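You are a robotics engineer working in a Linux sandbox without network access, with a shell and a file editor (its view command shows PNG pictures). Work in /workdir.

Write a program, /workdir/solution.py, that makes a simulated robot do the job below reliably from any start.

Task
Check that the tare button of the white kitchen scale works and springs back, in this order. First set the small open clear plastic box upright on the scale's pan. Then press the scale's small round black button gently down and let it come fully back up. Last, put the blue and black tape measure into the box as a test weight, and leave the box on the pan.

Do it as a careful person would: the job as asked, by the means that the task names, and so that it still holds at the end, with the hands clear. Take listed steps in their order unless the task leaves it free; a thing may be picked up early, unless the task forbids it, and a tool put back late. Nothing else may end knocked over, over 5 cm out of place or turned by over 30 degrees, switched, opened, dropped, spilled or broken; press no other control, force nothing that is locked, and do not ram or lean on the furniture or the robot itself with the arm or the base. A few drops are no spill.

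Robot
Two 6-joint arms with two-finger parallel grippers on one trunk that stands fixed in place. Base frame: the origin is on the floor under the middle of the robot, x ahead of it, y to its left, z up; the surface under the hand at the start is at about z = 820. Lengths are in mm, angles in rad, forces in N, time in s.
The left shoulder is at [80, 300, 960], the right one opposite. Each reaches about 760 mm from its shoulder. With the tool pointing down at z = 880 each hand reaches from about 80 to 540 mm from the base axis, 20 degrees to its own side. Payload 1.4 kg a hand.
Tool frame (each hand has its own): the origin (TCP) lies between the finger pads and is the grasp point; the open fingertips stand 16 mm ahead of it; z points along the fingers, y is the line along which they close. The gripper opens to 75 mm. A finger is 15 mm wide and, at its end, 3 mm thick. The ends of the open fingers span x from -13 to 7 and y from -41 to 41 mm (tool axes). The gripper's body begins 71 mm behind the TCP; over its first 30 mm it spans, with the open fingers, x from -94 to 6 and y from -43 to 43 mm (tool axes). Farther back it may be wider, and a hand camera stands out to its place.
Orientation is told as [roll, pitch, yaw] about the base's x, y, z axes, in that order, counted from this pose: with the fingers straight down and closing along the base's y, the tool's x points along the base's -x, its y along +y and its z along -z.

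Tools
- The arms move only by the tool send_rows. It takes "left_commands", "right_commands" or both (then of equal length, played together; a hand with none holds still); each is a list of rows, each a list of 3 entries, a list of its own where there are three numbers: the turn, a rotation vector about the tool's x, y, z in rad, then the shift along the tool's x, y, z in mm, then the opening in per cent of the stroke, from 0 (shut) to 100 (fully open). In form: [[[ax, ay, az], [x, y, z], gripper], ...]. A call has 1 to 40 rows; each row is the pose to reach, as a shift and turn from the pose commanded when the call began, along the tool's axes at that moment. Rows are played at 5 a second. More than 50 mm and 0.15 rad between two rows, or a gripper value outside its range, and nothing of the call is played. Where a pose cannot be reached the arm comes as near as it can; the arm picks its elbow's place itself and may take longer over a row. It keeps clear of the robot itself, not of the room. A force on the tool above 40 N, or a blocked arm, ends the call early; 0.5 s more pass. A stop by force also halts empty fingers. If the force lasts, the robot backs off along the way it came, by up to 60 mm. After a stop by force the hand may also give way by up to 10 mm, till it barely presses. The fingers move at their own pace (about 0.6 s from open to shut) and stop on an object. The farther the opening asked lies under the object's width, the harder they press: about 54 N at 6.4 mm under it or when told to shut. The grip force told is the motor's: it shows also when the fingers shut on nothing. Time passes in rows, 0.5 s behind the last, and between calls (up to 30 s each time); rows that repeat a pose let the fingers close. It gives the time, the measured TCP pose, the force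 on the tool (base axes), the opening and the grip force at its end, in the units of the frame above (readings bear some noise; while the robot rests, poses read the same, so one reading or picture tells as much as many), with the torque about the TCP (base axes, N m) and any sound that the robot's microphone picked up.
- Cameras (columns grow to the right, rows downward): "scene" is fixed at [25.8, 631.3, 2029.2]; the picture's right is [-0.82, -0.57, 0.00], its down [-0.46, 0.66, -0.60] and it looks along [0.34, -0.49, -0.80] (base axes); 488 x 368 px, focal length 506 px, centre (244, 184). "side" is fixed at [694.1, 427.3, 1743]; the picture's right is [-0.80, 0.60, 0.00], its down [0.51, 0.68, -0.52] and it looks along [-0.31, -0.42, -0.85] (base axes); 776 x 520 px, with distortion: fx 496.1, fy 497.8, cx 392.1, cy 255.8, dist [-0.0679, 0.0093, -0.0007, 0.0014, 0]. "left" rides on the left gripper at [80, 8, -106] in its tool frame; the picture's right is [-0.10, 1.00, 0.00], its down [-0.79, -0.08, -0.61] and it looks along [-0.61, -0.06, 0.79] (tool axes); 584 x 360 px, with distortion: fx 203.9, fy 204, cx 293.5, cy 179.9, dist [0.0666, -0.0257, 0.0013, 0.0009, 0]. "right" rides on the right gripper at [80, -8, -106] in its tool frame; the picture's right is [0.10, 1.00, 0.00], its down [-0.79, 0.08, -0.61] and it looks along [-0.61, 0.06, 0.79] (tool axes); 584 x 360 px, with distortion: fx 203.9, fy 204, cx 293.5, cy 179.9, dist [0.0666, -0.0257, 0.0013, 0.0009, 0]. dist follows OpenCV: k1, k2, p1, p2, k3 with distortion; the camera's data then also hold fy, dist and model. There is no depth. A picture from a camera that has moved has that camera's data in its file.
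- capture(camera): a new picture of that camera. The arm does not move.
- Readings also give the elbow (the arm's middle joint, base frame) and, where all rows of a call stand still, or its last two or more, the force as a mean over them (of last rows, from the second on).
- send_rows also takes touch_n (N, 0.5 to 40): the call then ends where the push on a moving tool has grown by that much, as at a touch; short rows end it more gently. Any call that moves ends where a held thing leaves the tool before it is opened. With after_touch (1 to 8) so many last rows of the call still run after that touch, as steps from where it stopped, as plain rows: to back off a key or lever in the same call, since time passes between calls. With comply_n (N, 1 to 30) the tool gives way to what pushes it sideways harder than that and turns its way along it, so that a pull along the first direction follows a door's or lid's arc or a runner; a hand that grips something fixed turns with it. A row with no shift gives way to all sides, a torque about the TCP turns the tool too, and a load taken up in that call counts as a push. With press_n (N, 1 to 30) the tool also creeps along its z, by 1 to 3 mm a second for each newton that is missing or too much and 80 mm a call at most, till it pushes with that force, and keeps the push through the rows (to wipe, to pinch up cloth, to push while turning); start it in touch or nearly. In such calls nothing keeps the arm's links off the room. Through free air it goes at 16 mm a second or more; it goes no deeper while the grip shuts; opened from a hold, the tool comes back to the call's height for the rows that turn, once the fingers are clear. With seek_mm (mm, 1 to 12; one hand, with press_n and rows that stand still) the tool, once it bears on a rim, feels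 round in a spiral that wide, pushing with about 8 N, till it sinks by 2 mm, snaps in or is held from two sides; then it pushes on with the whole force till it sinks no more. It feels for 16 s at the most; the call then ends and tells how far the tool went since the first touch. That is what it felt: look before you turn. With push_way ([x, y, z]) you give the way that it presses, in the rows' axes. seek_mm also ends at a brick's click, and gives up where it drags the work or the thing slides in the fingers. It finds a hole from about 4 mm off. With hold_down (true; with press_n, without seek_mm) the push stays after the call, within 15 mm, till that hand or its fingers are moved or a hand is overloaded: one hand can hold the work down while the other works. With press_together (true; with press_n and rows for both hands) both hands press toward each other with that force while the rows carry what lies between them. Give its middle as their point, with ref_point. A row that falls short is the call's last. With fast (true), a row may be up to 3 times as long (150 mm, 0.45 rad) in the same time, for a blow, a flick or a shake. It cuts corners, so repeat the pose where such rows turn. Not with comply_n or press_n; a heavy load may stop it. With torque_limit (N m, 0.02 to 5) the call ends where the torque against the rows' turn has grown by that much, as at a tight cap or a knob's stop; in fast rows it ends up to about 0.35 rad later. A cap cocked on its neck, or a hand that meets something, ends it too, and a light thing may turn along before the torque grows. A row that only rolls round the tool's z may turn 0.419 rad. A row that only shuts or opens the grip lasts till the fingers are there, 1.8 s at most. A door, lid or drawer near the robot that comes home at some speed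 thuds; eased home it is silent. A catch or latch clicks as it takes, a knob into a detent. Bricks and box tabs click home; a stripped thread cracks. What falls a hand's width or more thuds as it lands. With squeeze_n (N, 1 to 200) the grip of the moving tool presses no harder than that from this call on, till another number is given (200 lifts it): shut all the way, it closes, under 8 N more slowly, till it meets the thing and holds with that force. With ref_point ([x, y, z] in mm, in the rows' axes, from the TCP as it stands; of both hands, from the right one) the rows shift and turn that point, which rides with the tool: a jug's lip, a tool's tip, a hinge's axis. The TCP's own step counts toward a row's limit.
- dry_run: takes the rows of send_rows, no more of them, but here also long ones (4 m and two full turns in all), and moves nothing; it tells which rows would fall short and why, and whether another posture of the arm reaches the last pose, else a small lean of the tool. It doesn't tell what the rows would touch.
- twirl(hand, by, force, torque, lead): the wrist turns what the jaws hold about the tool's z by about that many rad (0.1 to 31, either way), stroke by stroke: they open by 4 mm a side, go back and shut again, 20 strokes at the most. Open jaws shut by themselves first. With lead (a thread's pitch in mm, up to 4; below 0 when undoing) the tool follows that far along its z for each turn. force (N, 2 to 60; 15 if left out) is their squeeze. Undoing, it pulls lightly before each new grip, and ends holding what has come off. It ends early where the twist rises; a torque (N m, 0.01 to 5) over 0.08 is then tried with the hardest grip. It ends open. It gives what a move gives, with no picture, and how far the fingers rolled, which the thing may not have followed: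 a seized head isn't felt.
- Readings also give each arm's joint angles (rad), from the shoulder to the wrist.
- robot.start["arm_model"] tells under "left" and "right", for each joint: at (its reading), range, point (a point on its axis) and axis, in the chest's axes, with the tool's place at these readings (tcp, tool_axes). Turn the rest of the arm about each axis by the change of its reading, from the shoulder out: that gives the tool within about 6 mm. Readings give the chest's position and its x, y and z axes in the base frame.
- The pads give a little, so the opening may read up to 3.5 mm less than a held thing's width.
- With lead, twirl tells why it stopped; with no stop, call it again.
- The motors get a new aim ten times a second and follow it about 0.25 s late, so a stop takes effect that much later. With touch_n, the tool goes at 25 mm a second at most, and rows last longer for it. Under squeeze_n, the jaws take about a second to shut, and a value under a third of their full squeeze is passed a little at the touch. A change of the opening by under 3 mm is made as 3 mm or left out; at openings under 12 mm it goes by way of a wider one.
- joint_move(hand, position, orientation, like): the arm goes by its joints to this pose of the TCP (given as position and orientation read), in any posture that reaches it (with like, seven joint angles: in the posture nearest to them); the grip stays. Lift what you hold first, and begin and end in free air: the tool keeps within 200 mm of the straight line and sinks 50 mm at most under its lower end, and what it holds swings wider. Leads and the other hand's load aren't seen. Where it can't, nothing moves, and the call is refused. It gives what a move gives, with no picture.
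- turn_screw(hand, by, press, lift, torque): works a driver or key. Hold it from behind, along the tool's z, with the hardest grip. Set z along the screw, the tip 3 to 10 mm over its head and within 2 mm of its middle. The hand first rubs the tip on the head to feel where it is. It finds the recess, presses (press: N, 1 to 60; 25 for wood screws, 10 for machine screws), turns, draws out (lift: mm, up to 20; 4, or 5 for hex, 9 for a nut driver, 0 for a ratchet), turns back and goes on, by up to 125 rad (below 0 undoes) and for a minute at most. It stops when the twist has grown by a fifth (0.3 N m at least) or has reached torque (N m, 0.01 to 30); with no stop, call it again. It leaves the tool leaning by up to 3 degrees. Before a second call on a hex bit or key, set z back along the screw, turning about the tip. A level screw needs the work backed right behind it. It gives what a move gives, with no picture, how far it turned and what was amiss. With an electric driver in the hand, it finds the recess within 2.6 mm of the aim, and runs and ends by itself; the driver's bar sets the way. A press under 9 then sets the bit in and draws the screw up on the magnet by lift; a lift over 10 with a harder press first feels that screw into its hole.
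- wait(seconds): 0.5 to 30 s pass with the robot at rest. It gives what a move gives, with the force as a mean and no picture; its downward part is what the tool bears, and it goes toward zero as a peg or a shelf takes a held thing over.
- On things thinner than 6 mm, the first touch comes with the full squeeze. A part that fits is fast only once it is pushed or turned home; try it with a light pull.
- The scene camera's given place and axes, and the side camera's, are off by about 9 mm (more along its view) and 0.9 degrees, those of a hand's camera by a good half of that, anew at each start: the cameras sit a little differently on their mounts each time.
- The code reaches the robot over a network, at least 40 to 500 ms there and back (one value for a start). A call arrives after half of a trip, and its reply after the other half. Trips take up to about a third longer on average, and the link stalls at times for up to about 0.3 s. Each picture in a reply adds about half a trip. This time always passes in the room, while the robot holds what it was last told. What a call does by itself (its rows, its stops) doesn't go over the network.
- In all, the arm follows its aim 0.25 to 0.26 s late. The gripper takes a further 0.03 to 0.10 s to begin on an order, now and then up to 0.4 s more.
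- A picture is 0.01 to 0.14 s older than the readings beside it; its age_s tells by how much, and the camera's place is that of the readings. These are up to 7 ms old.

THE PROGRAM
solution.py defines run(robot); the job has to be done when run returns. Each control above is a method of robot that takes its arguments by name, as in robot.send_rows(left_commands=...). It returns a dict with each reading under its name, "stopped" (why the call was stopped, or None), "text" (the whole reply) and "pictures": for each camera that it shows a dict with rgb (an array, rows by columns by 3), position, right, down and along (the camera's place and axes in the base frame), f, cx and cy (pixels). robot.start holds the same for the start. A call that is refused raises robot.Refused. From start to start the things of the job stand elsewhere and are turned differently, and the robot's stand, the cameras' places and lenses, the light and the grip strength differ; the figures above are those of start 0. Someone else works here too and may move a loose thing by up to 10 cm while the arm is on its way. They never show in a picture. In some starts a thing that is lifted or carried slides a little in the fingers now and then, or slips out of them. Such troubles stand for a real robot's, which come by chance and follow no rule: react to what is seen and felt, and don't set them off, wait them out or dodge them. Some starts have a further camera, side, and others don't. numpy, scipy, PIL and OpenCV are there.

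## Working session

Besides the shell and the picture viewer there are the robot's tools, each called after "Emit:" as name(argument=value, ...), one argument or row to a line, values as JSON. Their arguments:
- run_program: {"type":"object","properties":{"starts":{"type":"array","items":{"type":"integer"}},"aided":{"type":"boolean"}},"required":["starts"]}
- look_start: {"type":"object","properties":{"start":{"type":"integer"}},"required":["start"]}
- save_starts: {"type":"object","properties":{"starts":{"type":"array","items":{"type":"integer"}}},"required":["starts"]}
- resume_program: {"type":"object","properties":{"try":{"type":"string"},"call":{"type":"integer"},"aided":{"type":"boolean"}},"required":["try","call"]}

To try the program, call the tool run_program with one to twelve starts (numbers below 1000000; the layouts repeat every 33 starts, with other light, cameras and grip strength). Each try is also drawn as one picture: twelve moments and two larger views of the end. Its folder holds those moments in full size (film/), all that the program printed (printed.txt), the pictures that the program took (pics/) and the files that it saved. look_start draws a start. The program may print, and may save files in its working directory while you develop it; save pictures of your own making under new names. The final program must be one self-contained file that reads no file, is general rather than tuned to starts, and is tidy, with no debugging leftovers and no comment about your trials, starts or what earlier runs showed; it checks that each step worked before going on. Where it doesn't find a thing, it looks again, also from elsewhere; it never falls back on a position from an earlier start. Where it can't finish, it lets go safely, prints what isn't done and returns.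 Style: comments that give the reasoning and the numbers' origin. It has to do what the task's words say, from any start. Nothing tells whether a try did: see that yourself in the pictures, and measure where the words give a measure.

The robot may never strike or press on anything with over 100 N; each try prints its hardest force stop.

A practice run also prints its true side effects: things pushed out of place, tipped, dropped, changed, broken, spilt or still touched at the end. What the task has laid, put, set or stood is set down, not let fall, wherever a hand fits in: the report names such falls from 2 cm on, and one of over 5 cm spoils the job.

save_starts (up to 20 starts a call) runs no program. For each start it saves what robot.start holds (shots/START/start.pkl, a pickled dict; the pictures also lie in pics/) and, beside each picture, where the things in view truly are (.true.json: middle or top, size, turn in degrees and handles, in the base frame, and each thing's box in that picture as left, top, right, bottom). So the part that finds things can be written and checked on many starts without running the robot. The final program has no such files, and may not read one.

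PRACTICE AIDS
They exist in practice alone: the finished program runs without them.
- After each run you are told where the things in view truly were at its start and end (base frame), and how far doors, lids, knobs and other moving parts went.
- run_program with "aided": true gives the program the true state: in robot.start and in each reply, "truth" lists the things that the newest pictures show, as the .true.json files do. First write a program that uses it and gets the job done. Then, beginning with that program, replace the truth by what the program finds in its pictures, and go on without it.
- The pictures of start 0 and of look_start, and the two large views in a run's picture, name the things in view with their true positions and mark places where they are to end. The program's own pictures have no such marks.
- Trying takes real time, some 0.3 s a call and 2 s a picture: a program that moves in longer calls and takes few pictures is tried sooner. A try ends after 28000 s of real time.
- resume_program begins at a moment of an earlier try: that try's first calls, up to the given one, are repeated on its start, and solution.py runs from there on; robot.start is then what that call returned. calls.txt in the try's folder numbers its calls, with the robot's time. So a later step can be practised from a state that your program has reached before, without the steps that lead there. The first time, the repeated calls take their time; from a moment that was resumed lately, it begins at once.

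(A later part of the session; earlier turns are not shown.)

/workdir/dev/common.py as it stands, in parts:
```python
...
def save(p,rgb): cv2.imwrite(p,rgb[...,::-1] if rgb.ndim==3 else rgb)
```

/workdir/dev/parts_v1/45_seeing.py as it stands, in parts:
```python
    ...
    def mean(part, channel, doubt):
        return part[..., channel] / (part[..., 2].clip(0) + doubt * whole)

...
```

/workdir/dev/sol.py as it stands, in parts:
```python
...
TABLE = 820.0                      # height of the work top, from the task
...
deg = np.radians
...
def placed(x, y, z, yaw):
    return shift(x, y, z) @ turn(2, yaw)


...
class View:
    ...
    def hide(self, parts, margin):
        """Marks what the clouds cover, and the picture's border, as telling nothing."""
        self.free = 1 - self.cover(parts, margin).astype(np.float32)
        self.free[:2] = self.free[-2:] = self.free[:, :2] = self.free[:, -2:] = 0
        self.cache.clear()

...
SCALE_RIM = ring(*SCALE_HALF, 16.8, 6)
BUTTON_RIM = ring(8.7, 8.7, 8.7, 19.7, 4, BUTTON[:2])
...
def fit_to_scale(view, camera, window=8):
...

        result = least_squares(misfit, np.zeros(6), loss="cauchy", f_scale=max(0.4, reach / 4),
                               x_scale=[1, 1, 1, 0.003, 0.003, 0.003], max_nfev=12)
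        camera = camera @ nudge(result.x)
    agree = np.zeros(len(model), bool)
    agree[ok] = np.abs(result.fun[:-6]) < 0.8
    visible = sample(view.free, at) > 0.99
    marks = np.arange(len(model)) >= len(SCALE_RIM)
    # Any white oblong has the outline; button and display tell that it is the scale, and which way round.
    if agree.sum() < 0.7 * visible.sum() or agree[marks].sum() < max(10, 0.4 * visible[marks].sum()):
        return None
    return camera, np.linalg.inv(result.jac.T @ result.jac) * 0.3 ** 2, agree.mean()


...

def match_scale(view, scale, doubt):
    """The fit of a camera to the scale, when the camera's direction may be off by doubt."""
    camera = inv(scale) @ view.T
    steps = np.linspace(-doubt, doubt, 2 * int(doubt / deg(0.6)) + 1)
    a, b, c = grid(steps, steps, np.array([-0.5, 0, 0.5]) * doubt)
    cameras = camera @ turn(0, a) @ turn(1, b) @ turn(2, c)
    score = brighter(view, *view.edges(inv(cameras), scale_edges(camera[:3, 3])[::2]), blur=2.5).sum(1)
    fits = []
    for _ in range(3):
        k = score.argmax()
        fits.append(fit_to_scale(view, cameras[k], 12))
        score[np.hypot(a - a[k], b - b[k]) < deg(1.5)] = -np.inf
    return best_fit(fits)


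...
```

Emit:
run_program(
  starts=[342,343,344,345,347,348,349,350,351,352],
)

```text
start 342: the program ran to its end; ended at 445 s after 184 calls; force stops 0; side effects: none; picture: runs/021_start342/film.png
truly, at the start (base frame, mm): small lidded box middle [448.0, -207.0, 850.0], turned 86.0 degrees; kitchen scale pan top [518.0, 20.0, 838.0], turned -90.0 degrees; kitchen scale tare button middle [414.0, -35.0, 839.0], slid to -0.0 (shut 0.0, open 2.0); tape measure middle [548.0, 351.0, 853.0], turned -3.0 degrees; marker pen middle [470.0, 450.0, 829.0], turned 90.0 degrees; kitchen scale middle [500.0, 20.0, 829.0], turned -90.0 degrees; thread cone middle [745.0, 315.0, 879.0], turned 90.0 degrees; thread cone middle [770.0, 230.0, 879.0], turned 90.0 degrees; thread cone middle [770.0, 420.0, 879.0], turned 90.0 degrees; thread cone middle [745.0, 505.0, 879.0], turned 90.0 degrees; top packing chest drawer middle [535.0, 0.0, 644.0], slid to 0.0 (shut 0.0, open 368.0); wide funnel middle [690.0, -20.0, 857.0], turned 90.0 degrees; glass storage jar middle [730.0, -180.0, 886.0], turned 90.0 degrees; lid middle [730.0, -180.0, 954.0], turned 90.0 degrees
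truly, at the end (base frame, mm): small lidded box middle [521.0, 19.0, 868.0], turned 99.0 degrees; kitchen scale pan top [518.0, 20.0, 838.0], turned -90.0 degrees; kitchen scale tare button middle [414.0, -35.0, 839.0], slid to -0.0 (shut 0.0, open 2.0); tape measure middle [512.0, 21.0, 875.0], turned -81.0 degrees; marker pen middle [470.0, 450.0, 829.0], turned 90.0 degrees
truly, parts that move: kitchen scale tare button slides from 0 (shut) to 2 (open) mm: -0 at the start, -0 to 2 on the way, -0 at the end; top packing chest drawer slides from 0 (shut) to 368 (open) mm: 0 at the start, 0 to 0 on the way, 0 at the end
The tare button sprang back, and the display shows zero.
Done: the box is on the pan, tared, with the tape measure in it.

start 343: the program ran to its end; ended at 371 s after 175 calls; force stops 0; side effects: none; picture: runs/021_start343/film.png
truly, at the start (base frame, mm): small lidded box middle [612.0, -353.0, 850.0], turned -2.0 degrees; kitchen scale pan top [568.0, -97.0, 838.0], turned -90.0 degrees; kitchen scale tare button middle [464.0, -152.0, 839.0], slid to -0.0 (shut 0.0, open 2.0); tape measure middle [495.0, 182.0, 853.0], turned 95.0 degrees; marker pen middle [520.0, 333.0, 829.0], turned 90.0 degrees; kitchen scale middle [550.0, -97.0, 829.0], turned -90.0 degrees; top packing chest drawer middle [585.0, -100.0, 644.0], slid to 0.0 (shut 0.0, open 368.0); glass storage jar middle [780.0, -297.0, 886.0], turned 90.0 degrees; wide funnel middle [740.0, -137.0, 857.0], turned 90.0 degrees; lid middle [780.0, -297.0, 954.0], turned 90.0 degrees; thread cone middle [795.0, 215.0, 879.0], turned 90.0 degrees; thread cone middle [795.0, 405.0, 879.0], turned 90.0 degrees; thread cone middle [820.0, 320.0,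 879.0], turned 90.0 degrees
truly, at the end (base frame, mm): small lidded box middle [570.0, -96.0, 868.0], turned -40.0 degrees; kitchen scale pan top [568.0, -97.0, 838.0], turned -90.0 degrees; kitchen scale tare button middle [464.0, -152.0, 839.0], slid to -0.0 (shut 0.0, open 2.0); tape measure middle [572.0, -94.0, 875.0], turned 141.0 degrees; marker pen middle [520.0, 333.0, 829.0], turned 90.0 degrees
truly, parts that move: kitchen scale tare button slides from 0 (shut) to 2 (open) mm: -0 at the start, -0 to 2 on the way, -0 at the end; top packing chest drawer slides from 0 (shut) to 368 (open) mm: 0 at the start, 0 to 0 on the way, 0 at the end; desk lamp switch slides from 0 (shut) to 2 (open) mm: -0 at the start, -0 to -0 on the way, -0 at the end
The tare button sprang back, and the display shows zero.
Done: the box is on the pan, tared, with the tape measure in it.

start 344: the program ran to its end; ended at 347 s after 169 calls; force stops 0; side effects: none; picture: runs/021_start344/film.png
truly, at the start (base frame, mm): small lidded box middle [635.0, -310.0, 850.0], turned 152.0 degrees; kitchen scale pan top [568.0, -67.0, 838.0], turned -90.0 degrees; kitchen scale tare button middle [464.0, -122.0, 839.0], slid to -0.0 (shut 0.0, open 2.0); tape measure middle [552.0, 79.0, 853.0], turned -88.0 degrees; marker pen middle [520.0, 363.0, 829.0], turned 90.0 degrees; kitchen scale middle [550.0, -67.0, 829.0], turned -90.0 degrees; glass storage jar middle [780.0, -267.0, 886.0], turned 90.0 degrees; lid middle [780.0, -267.0, 954.0], turned 90.0 degrees; wide funnel middle [740.0, -107.0, 857.0], turned 90.0 degrees; top packing chest drawer middle [585.0, -50.0, 644.0], slid to 0.0 (shut 0.0, open 368.0); thread cone middle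 [795.0, 265.0, 879.0], turned 90.0 degrees; thread cone middle [795.0, 455.0, 879.0], turned 90.0 degrees; thread cone middle [820.0, 370.0, 879.0], turned 90.0 degrees; thread cone middle [820.0, 180.0, 879.0], turned 90.0 degrees; desk lamp cord middle [829.0, -427.0, 848.0]
truly, at the end (base frame, mm): small lidded box middle [569.0, -66.0, 868.0], turned 140.0 degrees; kitchen scale pan top [568.0, -67.0, 838.0], turned -90.0 degrees; kitchen scale tare button middle [464.0, -122.0, 839.0], slid to -0.0 (shut 0.0, open 2.0); tape measure middle [575.0, -73.0, 875.0], turned -40.0 degrees; marker pen middle [520.0, 363.0, 829.0], turned 90.0 degrees
truly, parts that move: kitchen scale tare button slides from 0 (shut) to 2 (open) mm: -0 at the start, -0 to 2 on the way, -0 at the end; top packing chest drawer slides from 0 (shut) to 368 (open) mm: 0 at the start, 0 to 0 on the way, 0 at the end; desk lamp switch slides from 0 (shut) to 2 (open) mm: -0 at the start, -0 to -0 on the way, -0 at the end
The tare button sprang back, and the display shows zero.
Done: the box is on the pan, tared, with the tape measure in it.

start 345: the program ran to its end; ended at 391 s after 173 calls; force stops 0; side effects: none; picture: runs/021_start345/film.png
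truly, at the start (base frame, mm): small lidded box middle [546.0, -202.0, 850.0], turned 30.0 degrees; kitchen scale pan top [518.0, 82.0, 838.0], turned -90.0 degrees; kitchen scale tare button middle [414.0, 27.0, 839.0], slid to -0.0 (shut 0.0, open 2.0); tape measure middle [404.0, 279.0, 853.0], turned -89.0 degrees; marker pen middle [470.0, 512.0, 829.0], turned 90.0 degrees; kitchen scale middle [500.0, 82.0, 829.0], turned -90.0 degrees; top packing chest drawer middle [535.0, -50.0, 644.0], slid to 0.0 (shut 0.0, open 368.0); glass storage jar middle [730.0, -118.0, 886.0], turned 90.0 degrees; lid middle [730.0, -118.0, 954.0], turned 90.0 degrees; desk lamp cord middle [779.0, -427.0, 848.0]; thread cone middle [745.0, 265.0, 879.0], turned 90.0 degrees; wide funnel middle [690.0, 42.0, 857.0], turned 90.0 degrees; desk lamp plug middle [838.0, -380.0, 980.0], turned -90.0 degrees
truly, at the end (base frame, mm): small lidded box middle [518.0, 83.0, 868.0], turned -20.0 degrees; kitchen scale pan top [518.0, 82.0, 838.0], turned -90.0 degrees; kitchen scale tare button middle [414.0, 27.0, 839.0], slid to -0.0 (shut 0.0, open 2.0); tape measure middle [524.0, 82.0, 875.0], turned -19.0 degrees
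truly, parts that move: kitchen scale tare button slides from 0 (shut) to 2 (open) mm: -0 at the start, -0 to 2 on the way, -0 at the end; top packing chest drawer slides from 0 (shut) to 368 (open) mm: 0 at the start, 0 to 0 on the way, 0 at the end
The tare button sprang back, and the display shows zero.
Done: the box is on the pan, tared, with the tape measure in it.

start 347: the program ran to its end; ended at 371 s after 175 calls; force stops 0; side effects: none; picture: runs/021_start347/film.png
truly, at the start (base frame, mm): small lidded box middle [659.0, -429.0, 850.0], turned -38.0 degrees; kitchen scale pan top [618.0, -149.0, 838.0], turned -90.0 degrees; kitchen scale tare button middle [514.0, -204.0, 839.0], slid to -0.0 (shut 0.0, open 2.0); tape measure middle [641.0, 38.0, 853.0], turned 61.0 degrees; marker pen middle [570.0, 281.0, 829.0], turned 90.0 degrees
truly, at the end (base frame, mm): small lidded box middle [620.0, -149.0, 868.0], turned 30.0 degrees; kitchen scale pan top [618.0, -149.0, 838.0], turned -90.0 degrees; kitchen scale tare button middle [514.0, -204.0, 839.0], slid to -0.0 (shut 0.0, open 2.0); tape measure middle [624.0, -147.0, 875.0], turned 30.0 degrees
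truly, parts that move: kitchen scale tare button slides from 0 (shut) to 2 (open) mm: -0 at the start, -0 to 2 on the way, -0 at the end; top packing chest drawer slides from 0 (shut) to 368 (open) mm: 0 at the start, 0 to 0 on the way, 0 at the end; desk lamp switch slides from 0 (shut) to 2 (open) mm: -0 at the start, -0 to -0 on the way, -0 at the end
The tare button sprang back, and the display shows zero.
Done: the box is on the pan, tared, with the tape measure in it.

start 348: the program ran to its end; ended at 473 s after 197 calls; force stops 0; side effects: none; picture: runs/021_start348/film.png
truly, at the start (base frame, mm): small lidded box middle [546.0, -209.0, 850.0], turned 23.0 degrees; kitchen scale pan top [518.0, 40.0, 838.0], turned -90.0 degrees; kitchen scale tare button middle [414.0, -15.0, 839.0], slid to -0.0 (shut 0.0, open 2.0); tape measure middle [470.0, 278.0, 853.0], turned 103.0 degrees; marker pen middle [470.0, 470.0, 829.0], turned 90.0 degrees; kitchen scale middle [500.0, 40.0, 829.0], turned -90.0 degrees; top packing chest drawer middle [535.0, -100.0, 644.0], slid to 0.0 (shut 0.0, open 368.0); thread cone middle [745.0, 215.0, 879.0], turned 90.0 degrees; glass storage jar middle [730.0, -160.0, 886.0], turned 90.0 degrees; thread cone middle [745.0, 405.0, 879.0], turned 90.0 degrees; lid middle [730.0, -160.0, 954.0], turned 90.0 degrees; thread cone middle [770.0, 320.0, 879.0], turned 90.0 degrees; thread cone middle [770.0, 130.0, 879.0], turned 90.0 degrees; wide funnel middle [690.0, 0.0, 857.0], turned 90.0 degrees; desk lamp cord middle [779.0, -477.0, 848.0]
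truly, at the end (base frame, mm): small lidded box middle [519.0, 36.0, 868.0], turned -21.0 degrees; kitchen scale pan top [518.0, 40.0, 838.0], turned -90.0 degrees; kitchen scale tare button middle [414.0, -15.0, 839.0], slid to -0.0 (shut 0.0, open 2.0); tape measure middle [522.0, 36.0, 875.0], turned 159.0 degrees; marker pen middle [470.0, 470.0, 829.0], turned 90.0 degrees
truly, parts that move: kitchen scale tare button slides from 0 (shut) to 2 (open) mm: -0 at the start, -0 to 2 on the way, -0 at the end; top packing chest drawer slides from 0 (shut) to 368 (open) mm: 0 at the start, 0 to 0 on the way, 0 at the end
Looking again, because the box seems to have been moved.
The tare button sprang back, and the display shows zero.
Done: the box is on the pan, tared, with the tape measure in it.

start 349: the program ran to its end; ended at 465 s after 206 calls; force stops 0; side effects: none; picture: runs/021_start349/film.png
truly, at the start (base frame, mm): small lidded box middle [600.0, -365.0, 850.0], turned 143.0 degrees; kitchen scale pan top [568.0, -90.0, 838.0], turned -90.0 degrees; kitchen scale tare button middle [464.0, -145.0, 839.0], slid to -0.0 (shut 0.0, open 2.0); tape measure middle [564.0, 170.0, 853.0], turned -8.0 degrees; marker pen middle [520.0, 340.0, 829.0], turned 90.0 degrees; thread cone middle [795.0, 265.0, 879.0], turned 90.0 degrees; kitchen scale middle [550.0, -90.0, 829.0], turned -90.0 degrees; thread cone middle [795.0, 455.0, 879.0], turned 90.0 degrees; thread cone middle [820.0, 370.0, 879.0], turned 90.0 degrees; thread cone middle [820.0, 180.0, 879.0], turned 90.0 degrees
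truly, at the end (base frame, mm): small lidded box middle [570.0, -87.0, 868.0], turned 140.0 degrees; kitchen scale pan top [568.0, -90.0, 838.0], turned -90.0 degrees; kitchen scale tare button middle [464.0, -145.0, 839.0], slid to -0.0 (shut 0.0, open 2.0); tape measure middle [569.0, -86.0, 875.0], turned -38.0 degrees; marker pen middle [520.0, 340.0, 829.0], turned 90.0 degrees
truly, parts that move: kitchen scale tare button slides from 0 (shut) to 2 (open) mm: -0 at the start, -0 to 2 on the way, -0 at the end; top packing chest drawer slides from 0 (shut) to 368 (open) mm: 0 at the start, 0 to 0 on the way, 0 at the end; desk lamp switch slides from 0 (shut) to 2 (open) mm: -0 at the start, -0 to -0 on the way, -0 at the end; right packing chest door turns from 0 (shut) to 108 (open) degrees: 0 at the start, 0 to 0 on the way, 0 at the end
Looking again, because the box seems to have been moved.
The tare button sprang back, and the display shows zero.
Done: the box is on the pan, tared, with the tape measure in it.

start 350: the program ran to its end; ended at 419 s after 180 calls; force stops 0; side effects: none; picture: runs/021_start350/film.png
truly, at the start (base frame, mm): small lidded box middle [535.0, -270.0, 850.0], turned 108.0 degrees; kitchen scale pan top [536.0, -30.0, 838.0], turned -90.0 degrees; kitchen scale tare button middle [432.0, -85.0, 839.0], slid to -0.0 (shut 0.0, open 2.0); tape measure middle [485.0, 99.0, 853.0], turned 180.0 degrees; marker pen middle [488.0, 400.0, 829.0], turned 90.0 degrees; kitchen scale middle [518.0, -30.0, 829.0], turned -90.0 degrees; thread cone middle [795.0, 215.0, 879.0], turned 90.0 degrees; thread cone middle [795.0, 405.0, 879.0], turned 90.0 degrees; thread cone middle [820.0, 320.0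, 879.0], turned 90.0 degrees
truly, at the end (base frame, mm): small lidded box middle [530.0, -29.0, 868.0], turned 170.0 degrees; kitchen scale pan top [536.0, -30.0, 838.0], turned -90.0 degrees; kitchen scale tare button middle [432.0, -85.0, 839.0], slid to -0.0 (shut 0.0, open 2.0); tape measure middle [529.0, -32.0, 875.0], turned 170.0 degrees; marker pen middle [488.0, 400.0, 829.0], turned 90.0 degrees
truly, parts that move: kitchen scale tare button slides from 0 (shut) to 2 (open) mm: -0 at the start, -0 to 2 on the way, -0 at the end; top packing chest drawer slides from 0 (shut) to 368 (open) mm: 0 at the start, 0 to 0 on the way, 0 at the end
The tare button sprang back, and the display shows zero.
Done: the box is on the pan, tared, with the tape measure in it.

start 351: the program ran to its end; ended at 158 s after 62 calls; force stops 0; side effects: none; picture: runs/021_start351/film.png
truly, at the start (base frame, mm): small lidded box middle [551.0, -328.0, 850.0], turned 172.0 degrees; kitchen scale pan top [568.0, -134.0, 838.0], turned -90.0 degrees; kitchen scale tare button middle [464.0, -189.0, 839.0], slid to -0.0 (shut 0.0, open 2.0); tape measure middle [537.0, 4.0, 853.0], turned 60.0 degrees; marker pen middle [520.0, 296.0, 829.0], turned 90.0 degrees; thread cone middle [795.0, 215.0, 879.0], turned 90.0 degrees; thread cone middle [795.0, 405.0, 879.0], turned 90.0 degrees; thread cone middle [820.0, 320.0, 879.0], turned 90.0 degrees
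truly, at the end (base frame, mm): small lidded box middle [551.0, -328.0, 850.0], turned 172.0 degrees; kitchen scale pan top [568.0, -134.0, 838.0], turned -90.0 degrees; kitchen scale tare button middle [464.0, -189.0, 839.0], slid to -0.0 (shut 0.0, open 2.0); tape measure middle [537.0, 4.0, 853.0], turned 60.0 degrees; marker pen middle [520.0, 296.0, 829.0], turned 90.0 degrees
truly, parts that move: kitchen scale tare button slides from 0 (shut) to 2 (open) mm: -0 at the start, -0 to -0 on the way, -0 at the end; top packing chest drawer slides from 0 (shut) to 368 (open) mm: 0 at the start, 0 to 0 on the way, 0 at the end
Not finished, because the right hand's camera does not show the scale: the box is not on the pan; the button has not been pressed; the tape measure is not in the box.

start 352: the program ran to its end; ended at 415 s after 182 calls; force stops 0; side effects: none; picture: runs/021_start352/film.png
truly, at the start (base frame, mm): small lidded box middle [538.0, -342.0, 850.0], turned 120.0 degrees; kitchen scale pan top [568.0, -13.0, 838.0], turned -90.0 degrees; kitchen scale tare button middle [464.0, -68.0, 839.0], slid to -0.0 (shut 0.0, open 2.0); tape measure middle [475.0, 223.0, 853.0], turned 164.0 degrees; marker pen middle [520.0, 417.0, 829.0], turned 90.0 degrees; kitchen scale middle [550.0, -13.0, 829.0], turned -90.0 degrees; thread cone middle [795.0, 265.0, 879.0], turned 90.0 degrees; thread cone middle [795.0, 455.0, 879.0], turned 90.0 degrees; thread cone middle [820.0, 370.0, 879.0], turned 90.0 degrees; thread cone middle [820.0, 180.0, 879.0], turned 90.0 degrees
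truly, at the end (base frame, mm): small lidded box middle [571.0, -12.0, 868.0], turned 160.0 degrees; kitchen scale pan top [568.0, -13.0, 838.0], turned -90.0 degrees; kitchen scale tare button middle [464.0, -68.0, 839.0], slid to -0.0 (shut 0.0, open 2.0); tape measure middle [576.0, -15.0, 875.0], turned 161.0 degrees; marker pen middle [520.0, 417.0, 829.0], turned 90.0 degrees
truly, parts that move: kitchen scale tare button slides from 0 (shut) to 2 (open) mm: -0 at the start, -0 to 2 on the way, -0 at the end; top packing chest drawer slides from 0 (shut) to 368 (open) mm: 0 at the start, 0 to 0 on the way, 0 at the end; desk lamp switch slides from 0 (shut) to 2 (open) mm: -0 at the start, -0 to -0 on the way, -0 at the end
The tare button sprang back, and the display shows zero.
Done: the box is on the pan, tared, with the tape measure in it.
```

```bash
cd /workdir/runs/021_start351 && ls; ls pics | head -100; cat calls.txt | cut -c1-150 | head -70
```

```text
calls.txt
film
film.png
pics
printed.txt
solution.py
000_left.json
000_left.png
000_right.json
000_right.png
000_scene.json
000_scene.png
000_side.json
000_side.png
007_scene.json
007_scene.png
008_side.json
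008_side.png
011_left.json
011_left.png
013_left.json
013_left.png
016_left.json
016_left.png
018_left.json
018_left.png
021_left.json
021_left.png
024_left.json
024_left.png
027_left.json
027_left.png
031_right.json
031_right.png
034_right.json
034_right.png
037_right.json
037_right.png
039_right.json
039_right.png
042_right.json
042_right.png
045_scene.json
045_scene.png
046_side.json
046_side.png
049_right.json
049_right.png
052_right.json
052_right.png
054_right.json
054_right.png
057_right.json
057_right.png
059_right.json
059_right.png
062_right.json
062_right.png
064_right.json
064_right.png
067_right.json
067_right.png
069_scene.json
069_scene.png
070_side.json
070_side.png
072_right.json
072_right.png
075_right.json
075_right.png
077_right.json
077_right.png
080_scene.json
080_scene.png
081_side.json
081_side.png
1 3.1 s send_rows
2 6.3 s send_rows
3 10.0 s send_rows
4 13.6 s send_rows
5 13.9 s capture
6 14.3 s capture
7 22.0 s send_rows
8 22.2 s capture
9 25.8 s send_rows
10 26.0 s capture
11 31.2 s send_rows
12 31.5 s capture
13 35.5 s send_rows
14 35.7 s capture
15 40.1 s send_rows
16 40.4 s capture
17 45.2 s send_rows
18 45.4 s capture
19 50.9 s send_rows
20 51.1 s capture
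21 59.6 s send_rows
22 64.4 s send_rows
23 64.6 s capture
24 68.6 s send_rows
25 68.8 s capture
26 72.9 s send_rows
27 73.1 s capture
28 77.2 s send_rows
29 77.5 s capture
30 79.9 s send_rows
31 80.2 s capture
32 86.5 s send_rows
33 86.8 s capture
34 87.2 s capture
35 94.4 s send_rows
36 94.6 s capture
37 100.5 s send_rows
38 100.8 s capture
39 104.6 s send_rows
40 104.9 s capture
41 109.6 s send_rows
42 109.9 s capture
43 114.0 s send_rows
44 114.3 s capture
45 120.0 s send_rows
46 120.3 s capture
47 123.9 s send_rows
48 124.2 s capture
49 129.7 s send_rows
50 130.0 s capture
51 135.5 s send_rows
52 135.8 s capture
53 136.2 s capture
54 141.9 s send_rows
55 142.2 s capture
56 145.5 s send_rows
57 145.7 s capture
58 150.9 s send_rows
59 151.2 s capture
60 156.7 s send_rows
61 156.9 s capture
62 157.3 s capture
```

View /workdir/runs/021_start351/film.png

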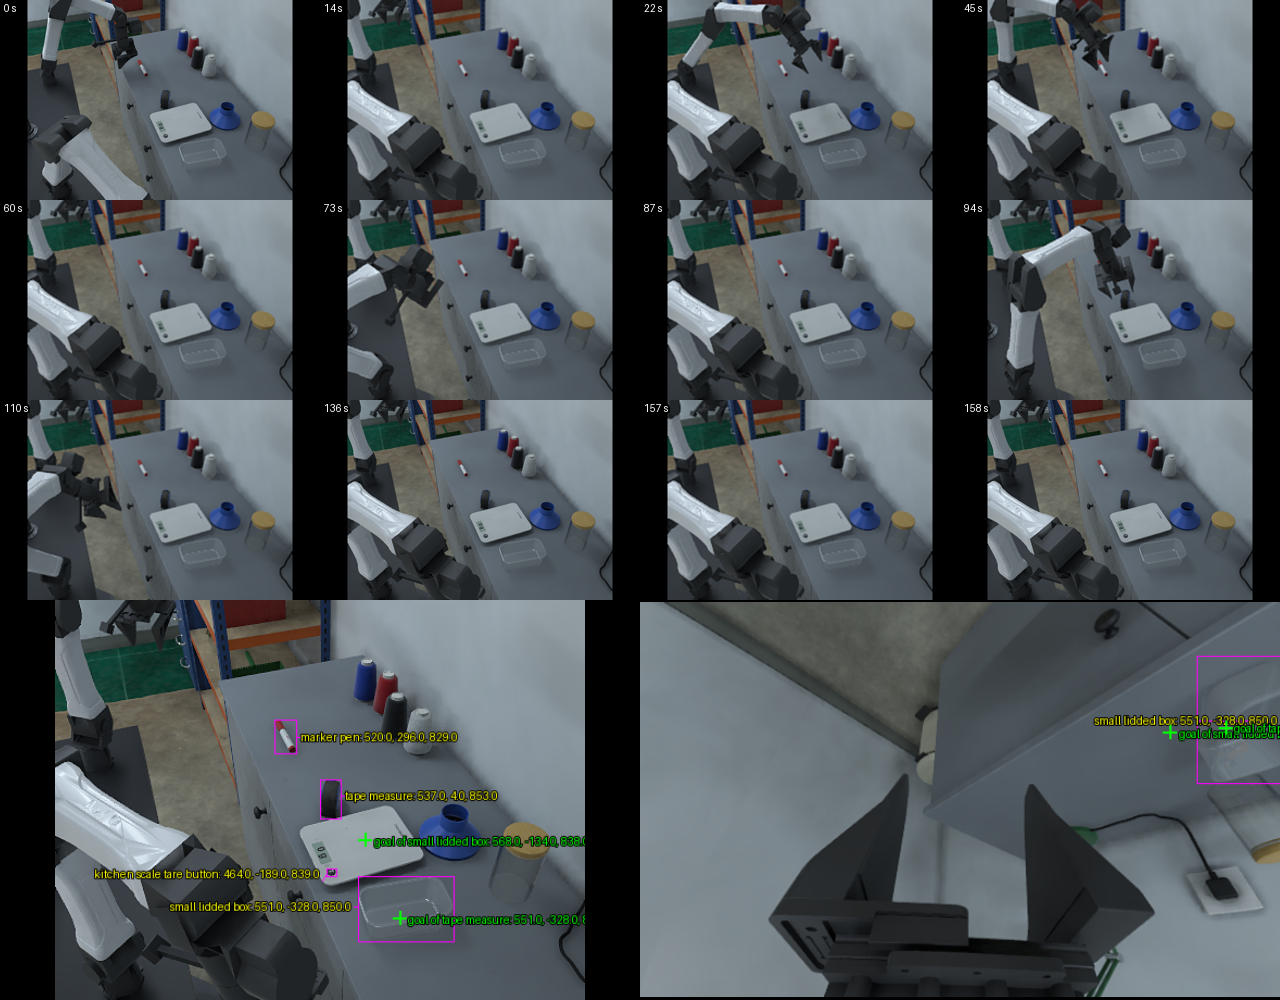

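```bash
cd /workdir/runs/021_start351/pics && python - <<'EOF'
import cv2,glob,numpy as np
fs=sorted(glob.glob('0[3-7]*_right.png'))
ims=[cv2.putText(cv2.resize(cv2.imread(f),(389,240),interpolation=cv2.INTER_AREA),f[:3],(4,18),0,0.6,(0,255,255),2) for f in fs]
cv2.imwrite('/tmp/m.png',np.vstack([np.hstack(ims[i:i+4]) for i in range(0,16,4)]))
EOF
cat 031_right.json; echo; cat 000_right.json
```

```text
{"position": [416.5, -429.9, 1086.0], "right": [-0.6233, 0.6817, -0.3831], "down": [-0.0872, 0.4264, 0.9004], "along": [0.7771, 0.5946, -0.2063], "f": 203.9, "cx": 293.5, "cy": 179.9, "fy": 204.0, "dist": [0.0666, -0.0257, 0.0013, 0.0009, 0], "model": "radial", "age_s": 0.043}
{"position": [155.5, -613.1, 991.4], "right": [-0.0947, 0.9955, -0.0104], "down": [0.7883, 0.0814, 0.6099], "along": [0.608, 0.0495, -0.7924], "f": 203.9, "cx": 293.5, "cy": 179.9, "fy": 204.0, "dist": [0.0666, -0.0257, 0.0013, 0.0009, 0], "model": "radial", "age_s": 0.048}
```

View /tmp/m.png

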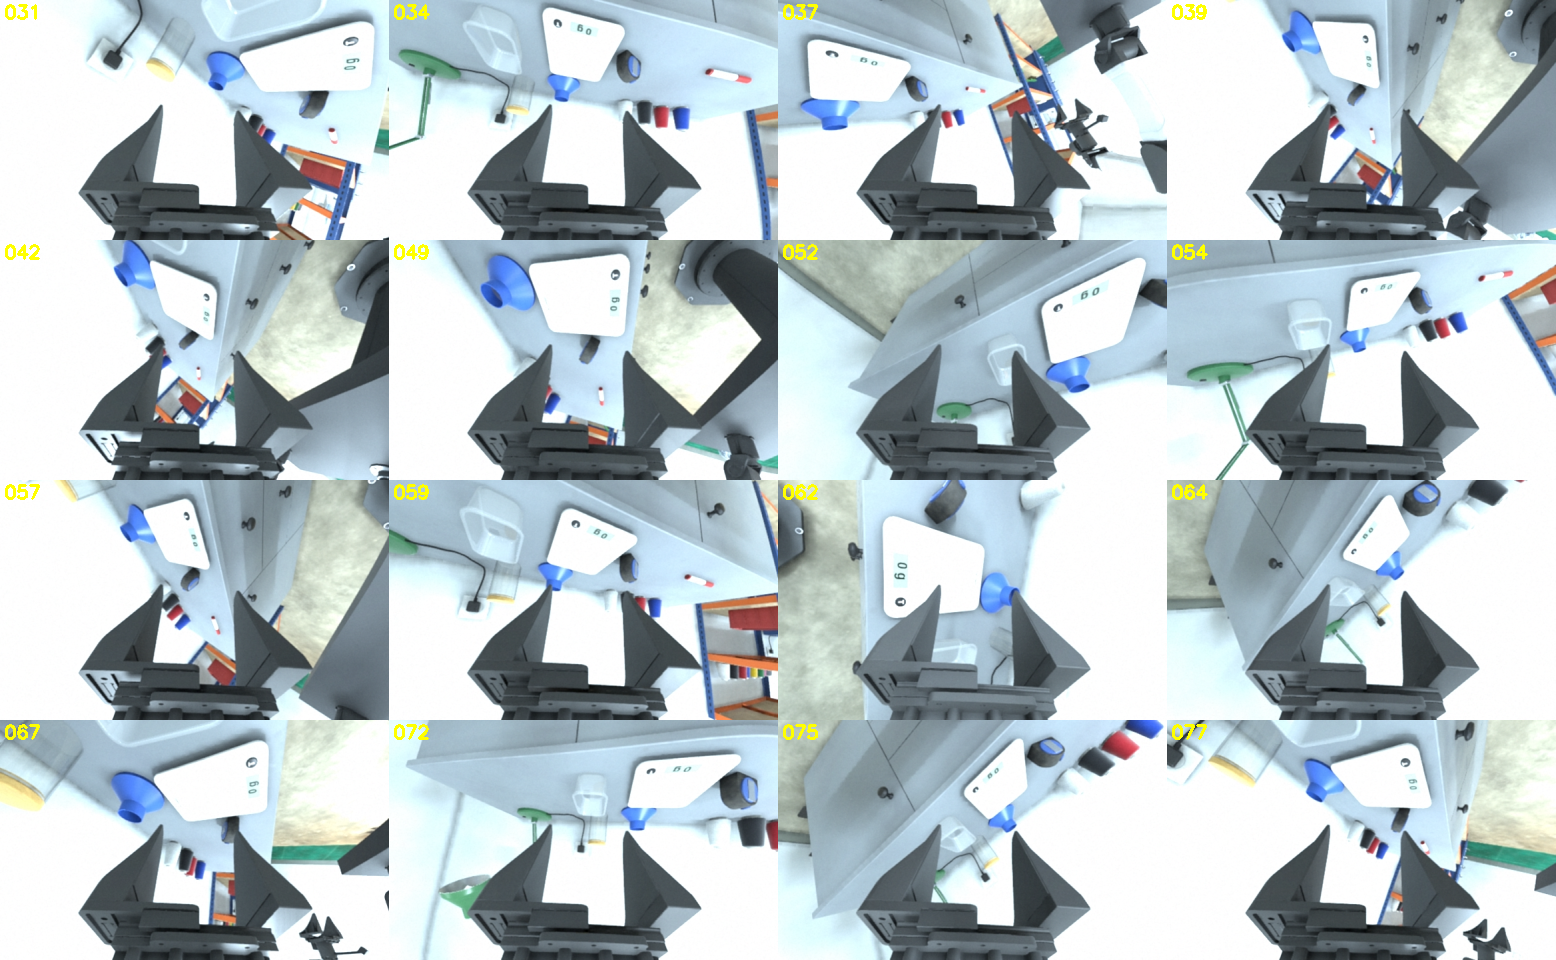

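```bash
cd /workdir/dev && export OMP_NUM_THREADS=1 && cat > r1.py <<'EOF'
import sys,glob,json,cv2,numpy as np
from sol import *
import sol
np.set_printoptions(precision=2,suppress=True,linewidth=200)
def load(f):
    p=json.load(open(f[:-4]+'.json')); p['rgb']=cv2.imread(f)[...,::-1].copy(); return p
run=sys.argv[1]; S=placed(float(sys.argv[2]),float(sys.argv[3]),TABLE,0)
src=open('sol.py').read().replace("    # Any white oblong","    print('   agree',agree.sum(),'of',visible.sum(),'marks',agree[marks].sum(),'of',visible[marks].sum(),'button',agree[len(SCALE_RIM):len(SCALE_RIM)+len(BUTTON_RIM)].sum(),'/',len(BUTTON_RIM), 'rim', agree[~marks].sum(), visible[~marks].sum())\n    # Any white oblong")
G={}; exec(src,G)
for f in sorted(glob.glob(f'../runs/{run}/pics/*_{sys.argv[4]}.png'))[1:]:
    v=G['View'](sys.argv[4],load(f)); v.hide([],5)
    print(f[-13:]); r=G['match_scale'](v,S,deg(9)); print('  ->',None if r is None else r[2])
EOF
python r1.py 021_start351 550 -134 right; ls ../shots | wc -l; ls ../shots | tr '\n' ' '
```

```text
031_right.png
   agree 133 of 168 marks 11 of 46 button 11 / 12 rim 122 122
   agree 134 of 168 marks 12 of 46 button 12 / 12 rim 122 122
   agree 134 of 168 marks 12 of 46 button 12 / 12 rim 122 122
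  -> None
034_right.png
   agree 143 of 168 marks 21 of 46 button 12 / 12 rim 122 122
   agree 142 of 168 marks 20 of 46 button 12 / 12 rim 122 122
   agree 142 of 168 marks 20 of 46 button 12 / 12 rim 122 122
  -> 0.8511904761904762
037_right.png
   agree 132 of 168 marks 10 of 46 button 8 / 12 rim 122 122
   agree 130 of 168 marks 8 of 46 button 8 / 12 rim 122 122
   agree 130 of 168 marks 8 of 46 button 8 / 12 rim 122 122
  -> None
039_right.png
   agree 131 of 168 marks 9 of 46 button 6 / 12 rim 122 122
   agree 131 of 168 marks 9 of 46 button 6 / 12 rim 122 122
   agree 132 of 168 marks 10 of 46 button 7 / 12 rim 122 122
  -> None
042_right.png
   agree 134 of 168 marks 12 of 46 button 7 / 12 rim 122 122
   agree 134 of 168 marks 12 of 46 button 7 / 12 rim 122 122
   agree 89 of 168 marks 9 of 46 button 1 / 12 rim 80 122
  -> None
049_right.png
   agree 145 of 168 marks 23 of 46 button 11 / 12 rim 122 122
   agree 144 of 168 marks 22 of 46 button 10 / 12 rim 122 122
   agree 140 of 168 marks 18 of 46 button 11 / 12 rim 122 122
  -> 0.8630952380952381
052_right.png
   agree 141 of 168 marks 19 of 46 button 8 / 12 rim 122 122
   agree 144 of 168 marks 22 of 46 button 8 / 12 rim 122 122
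   agree 140 of 168 marks 19 of 46 button 7 / 12 rim 121 122
  -> 0.8571428571428571
054_right.png
   agree 129 of 168 marks 7 of 46 button 7 / 12 rim 122 122
   agree 129 of 168 marks 7 of 46 button 7 / 12 rim 122 122
   agree 129 of 168 marks 7 of 46 button 7 / 12 rim 122 122
  -> None
057_right.png
   agree 139 of 168 marks 17 of 46 button 10 / 12 rim 122 122
   agree 142 of 168 marks 20 of 46 button 11 / 12 rim 122 122
   agree 143 of 168 marks 21 of 46 button 10 / 12 rim 122 122
  -> 0.8511904761904762
059_right.png
   agree 143 of 168 marks 21 of 46 button 10 / 12 rim 122 122
   agree 142 of 168 marks 20 of 46 button 11 / 12 rim 122 122
   agree 139 of 168 marks 17 of 46 button 9 / 12 rim 122 122
  -> 0.8511904761904762
062_right.png
   agree 131 of 168 marks 20 of 46 button 11 / 12 rim 111 122
   agree 131 of 168 marks 20 of 46 button 11 / 12 rim 111 122
   agree 131 of 168 marks 20 of 46 button 11 / 12 rim 111 122
  -> 0.7797619047619048
064_right.png
   agree 136 of 168 marks 14 of 46 button 8 / 12 rim 122 122
   agree 135 of 168 marks 14 of 46 button 9 / 12 rim 121 122
   agree 135 of 168 marks 14 of 46 button 7 / 12 rim 121 122
  -> None
067_right.png
   agree 137 of 168 marks 15 of 46 button 9 / 12 rim 122 122
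   agree 139 of 168 marks 17 of 46 button 11 / 12 rim 122 122
   agree 136 of 168 marks 14 of 46 button 9 / 12 rim 122 122
  -> None
072_right.png
   agree 129 of 168 marks 9 of 46 button 7 / 12 rim 120 122
   agree 130 of 168 marks 8 of 46 button 6 / 12 rim 122 122
   agree 129 of 168 marks 8 of 46 button 6 / 12 rim 121 122
  -> None
075_right.png
   agree 131 of 168 marks 12 of 46 button 7 / 12 rim 119 122
   agree 133 of 168 marks 12 of 46 button 7 / 12 rim 121 122
   agree 130 of 168 marks 9 of 46 button 6 / 12 rim 121 122
  -> None
077_right.png
   agree 135 of 168 marks 13 of 46 button 11 / 12 rim 122 122
   agree 134 of 168 marks 12 of 46 button 11 / 12 rim 122 122
   agree 134 of 168 marks 12 of 46 button 11 / 12 rim 122 122
  -> None
38
0 1 10 11 12 13 14 15 17 18 19 2 20 21 22 23 24 25 26 27 29 3 30 31 32 33 34 35 36 37 38 39 4 5 6 7 8 9 
```

Emit:
save_starts(
  starts=[351,1000,1001,1002,1003,1004,1005,1007,1008,1009,1010,1011,1012,1013,1014,1015,1016,1017,1019,1020],
)

```text
shots/351: start.pkl, pics/000_scene.true.json, pics/000_right.true.json, pics/000_left.true.json, pics/000_side.true.json
shots/1000: start.pkl, pics/000_scene.true.json, pics/000_right.true.json, pics/000_left.true.json, pics/000_side.true.json
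shots/1001: start.pkl, pics/000_scene.true.json, pics/000_right.true.json, pics/000_left.true.json, pics/000_side.true.json
shots/1002: start.pkl, pics/000_scene.true.json, pics/000_right.true.json, pics/000_left.true.json, pics/000_side.true.json
shots/1003: start.pkl, pics/000_scene.true.json, pics/000_right.true.json, pics/000_left.true.json, pics/000_side.true.json
shots/1004: start.pkl, pics/000_scene.true.json, pics/000_right.true.json, pics/000_left.true.json, pics/000_side.true.json
shots/1005: start.pkl, pics/000_scene.true.json, pics/000_right.true.json, pics/000_left.true.json, pics/000_side.true.json
shots/1007: start.pkl, pics/000_scene.true.json, pics/000_right.true.json, pics/000_left.true.json, pics/000_side.true.json
shots/1008: start.pkl, pics/000_scene.true.json, pics/000_right.true.json, pics/000_left.true.json, pics/000_side.true.json
shots/1009: start.pkl, pics/000_scene.true.json, pics/000_right.true.json, pics/000_left.true.json, pics/000_side.true.json
shots/1010: start.pkl, pics/000_scene.true.json, pics/000_right.true.json, pics/000_left.true.json, pics/000_side.true.json
shots/1011: start.pkl, pics/000_scene.true.json, pics/000_right.true.json, pics/000_left.true.json, pics/000_side.true.json
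shots/1012: start.pkl, pics/000_scene.true.json, pics/000_right.true.json, pics/000_left.true.json, pics/000_side.true.json
shots/1013: start.pkl, pics/000_scene.true.json, pics/000_right.true.json, pics/000_left.true.json, pics/000_side.true.json
shots/1014: start.pkl, pics/000_scene.true.json, pics/000_right.true.json, pics/000_left.true.json, pics/000_side.true.json
shots/1015: start.pkl, pics/000_scene.true.json, pics/000_right.true.json, pics/000_left.true.json, pics/000_side.true.json
shots/1016: start.pkl, pics/000_scene.true.json, pics/000_right.true.json, pics/000_left.true.json, pics/000_side.true.json
shots/1017: start.pkl, pics/000_scene.true.json, pics/000_right.true.json, pics/000_left.true.json, pics/000_side.true.json
shots/1019: start.pkl, pics/000_scene.true.json, pics/000_right.true.json, pics/000_left.true.json, pics/000_side.true.json
shots/1020: start.pkl, pics/000_scene.true.json, pics/000_right.true.json, pics/000_left.true.json, pics/000_side.true.json
```

```bash
cd /workdir/dev && cat > ex1.py <<'EOF'
import sys,glob,json,cv2,numpy as np,os
rows=[]
for d in sorted(glob.glob('../shots/*'),key=lambda s:int(s.split('/')[-1])):
    n=int(d.split('/')[-1]); r=[n]
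    for c in ('left','right','scene','side'):
        f=f'{d}/pics/000_{c}.png'
        if not os.path.exists(f): r+=[np.nan,np.nan]; continue
        g=cv2.cvtColor(cv2.imread(f),cv2.COLOR_BGR2GRAY)
        r+=[g.mean(),100*(g>250).mean()]
    rows.append(r)
rows=np.array(rows); np.save('ex.npy',rows)
np.set_printoptions(precision=0,suppress=True,linewidth=200)
if len(sys.argv)>1: print(rows)
for k,c in enumerate(('left','right','scene','side')): print(c,np.nanpercentile(rows[:,1+2*k],[0,5,25,50,75,95,100]))
EOF
python ex1.py v
python - <<'EOF'
import cv2,numpy as np
ims=[]
for n in (351,1000,1001,1002):
    ims.append(np.hstack([cv2.resize(cv2.imread(f'/workdir/shots/{n}/pics/000_{c}.png'),(389,240),interpolation=cv2.INTER_AREA) for c in ('left','right','scene','side')]))
cv2.imwrite('/tmp/m.png',np.vstack(ims))
EOF
```

```text
[[   0.  117.    0.  109.    0.  112.    0.  111.    0.]
 [   1.  128.    0.  122.    2.  116.    1.  122.    2.]
 [   2.  110.    0.  106.    0.  107.    0.  117.    0.]
 [   3.  105.    0.  113.    0.   93.    0.  101.    0.]
 [   4.  125.    0.  116.    0.  116.    1.   92.    0.]
 [   5.  120.    0.  118.    0.  114.    0.  118.    0.]
 [   6.   99.    0.   97.    0.   90.    0.   85.    0.]
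 [   7.  121.    0.   86.    0.  135.    0.  107.    0.]
 [   8.  129.    0.  120.    0.  108.    0.  115.    1.]
 [   9.  129.    0.  127.    0.  112.    5.  146.    6.]
 [  10.   95.    0.   88.    0.   98.    0.  107.    0.]
 [  11.   94.    0.   81.    0.  100.    0.   90.    0.]
 [  12.   97.    0.  106.    0.  103.    0.  101.    0.]
 [  13.   96.    0.  114.    0.   92.    0.   98.    0.]
 [  14.  120.    0.  124.    0.  106.    0.  119.    1.]
 [  15.  135.    0.  124.    0.  114.    0.  138.    0.]
 [  17.  111.    0.  107.    0.  109.    2.  109.    0.]
 [  18.   97.    0.  108.    0.  101.    0.  116.    0.]
 [  19.   98.    0.   88.    0.  109.    0.   86.    0.]
 [  20.   90.    0.   96.    0.   93.    0.   87.    0.]
 [  21.   94.    0.   83.    0.   90.    0.   96.    0.]
 [  22.  116.    0.   86.    0.   91.    0.   93.    0.]
 [  23.  121.    0.  106.    0.  113.    4.  120.    0.]
 [  24.  108.    0.  107.    0.   85.    0.   94.    0.]
 [  25.  115.    0.   93.    0.  109.    2.   96.    0.]
 [  26.  101.    0.   99.    0.  108.    0.   84.    0.]
 [  27.  102.    0.   93.    0.   88.    1.   88.    0.]
 [  29.   97.    0.   80.    0.   95.    0.  118.    8.]
 [  30.   94.    0.   99.    0.   93.    0.  100.    0.]
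 [  31.   99.    0.  116.    0.   93.    0.  105.    0.]
 [  32.  123.    0.  117.    1.  100.    3.  110.    0.]
 [  33.   95.    0.  116.    0.   98.    0.  121.    2.]
 [  34.  115.    0.  115.    0.  121.    5.  121.    2.]
 [  35.  102.    0.   94.    0.  109.    0.  119.    3.]
 [  36.  109.    0.  109.    0.  112.    0.  108.    0.]
 [  37.  136.    0.  122.    0.  116.    0.  116.    0.]
 [  38.   95.    0.  111.    0.   97.    1.   91.    0.]
 [  39.   94.    0.   92.    0.   96.    0.   89.    0.]
 [ 351.  110.    0.  197.   24.   99.    0.  152.    3.]
 [1000.  111.    0.  111.    0.   98.    0.  102.    0.]
 [1001.  112.    0.  119.    0.  107.    0.  111.    0.]
 [1002.  103.    0.   97.    0.   89.    0.   81.    0.]
 [1003.  110.    0.  130.    1.   97.    0.  106.    2.]
 [1004.  129.    0.  114.    0.  110.    1.  112.    3.]
 [1005.   95.    0.  113.    0.  115.    0.   94.    0.]
 [1007.  110.    0.  100.    0.  101.    0.  102.    0.]
 [1008.  105.    0.   89.    0.  106.    0.  120.    0.]
 [1009.  112.    0.  115.    1.  101.    0.  107.    0.]
 [1010.  122.    0.  138.    0.  121.    0.  126.    0.]
 [1011.   98.    0.   92.    0.   89.    0.  105.    0.]
 [1012.  116.    0.  115.    0.  102.    0.  121.    0.]
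 [1013.  101.    0.  105.    0.  109.    0.   93.    0.]
 [1014.  102.    0.   97.    0.   76.    0.   93.    0.]
 [1015.   94.    0.   92.    0.   99.    0.   99.    0.]
 [1016.   84.    0.   80.    0.   86.    0.   77.    0.]
 [1017.  135.    0.  129.    0.  117.    0.  129.    0.]
 [1019.  109.    0.  131.    0.  110.    0.  106.    0.]
 [1020.   98.    0.  107.    0.  111.    0.  104.    1.]]
left [ 84.  94.  97. 109. 117. 130. 136.]
right [ 80.  83.  95. 108. 116. 130. 197.]
scene [ 76.  88.  95. 103. 111. 118. 135.]
side [ 77.  85.  94. 106. 118. 131. 152.]
```

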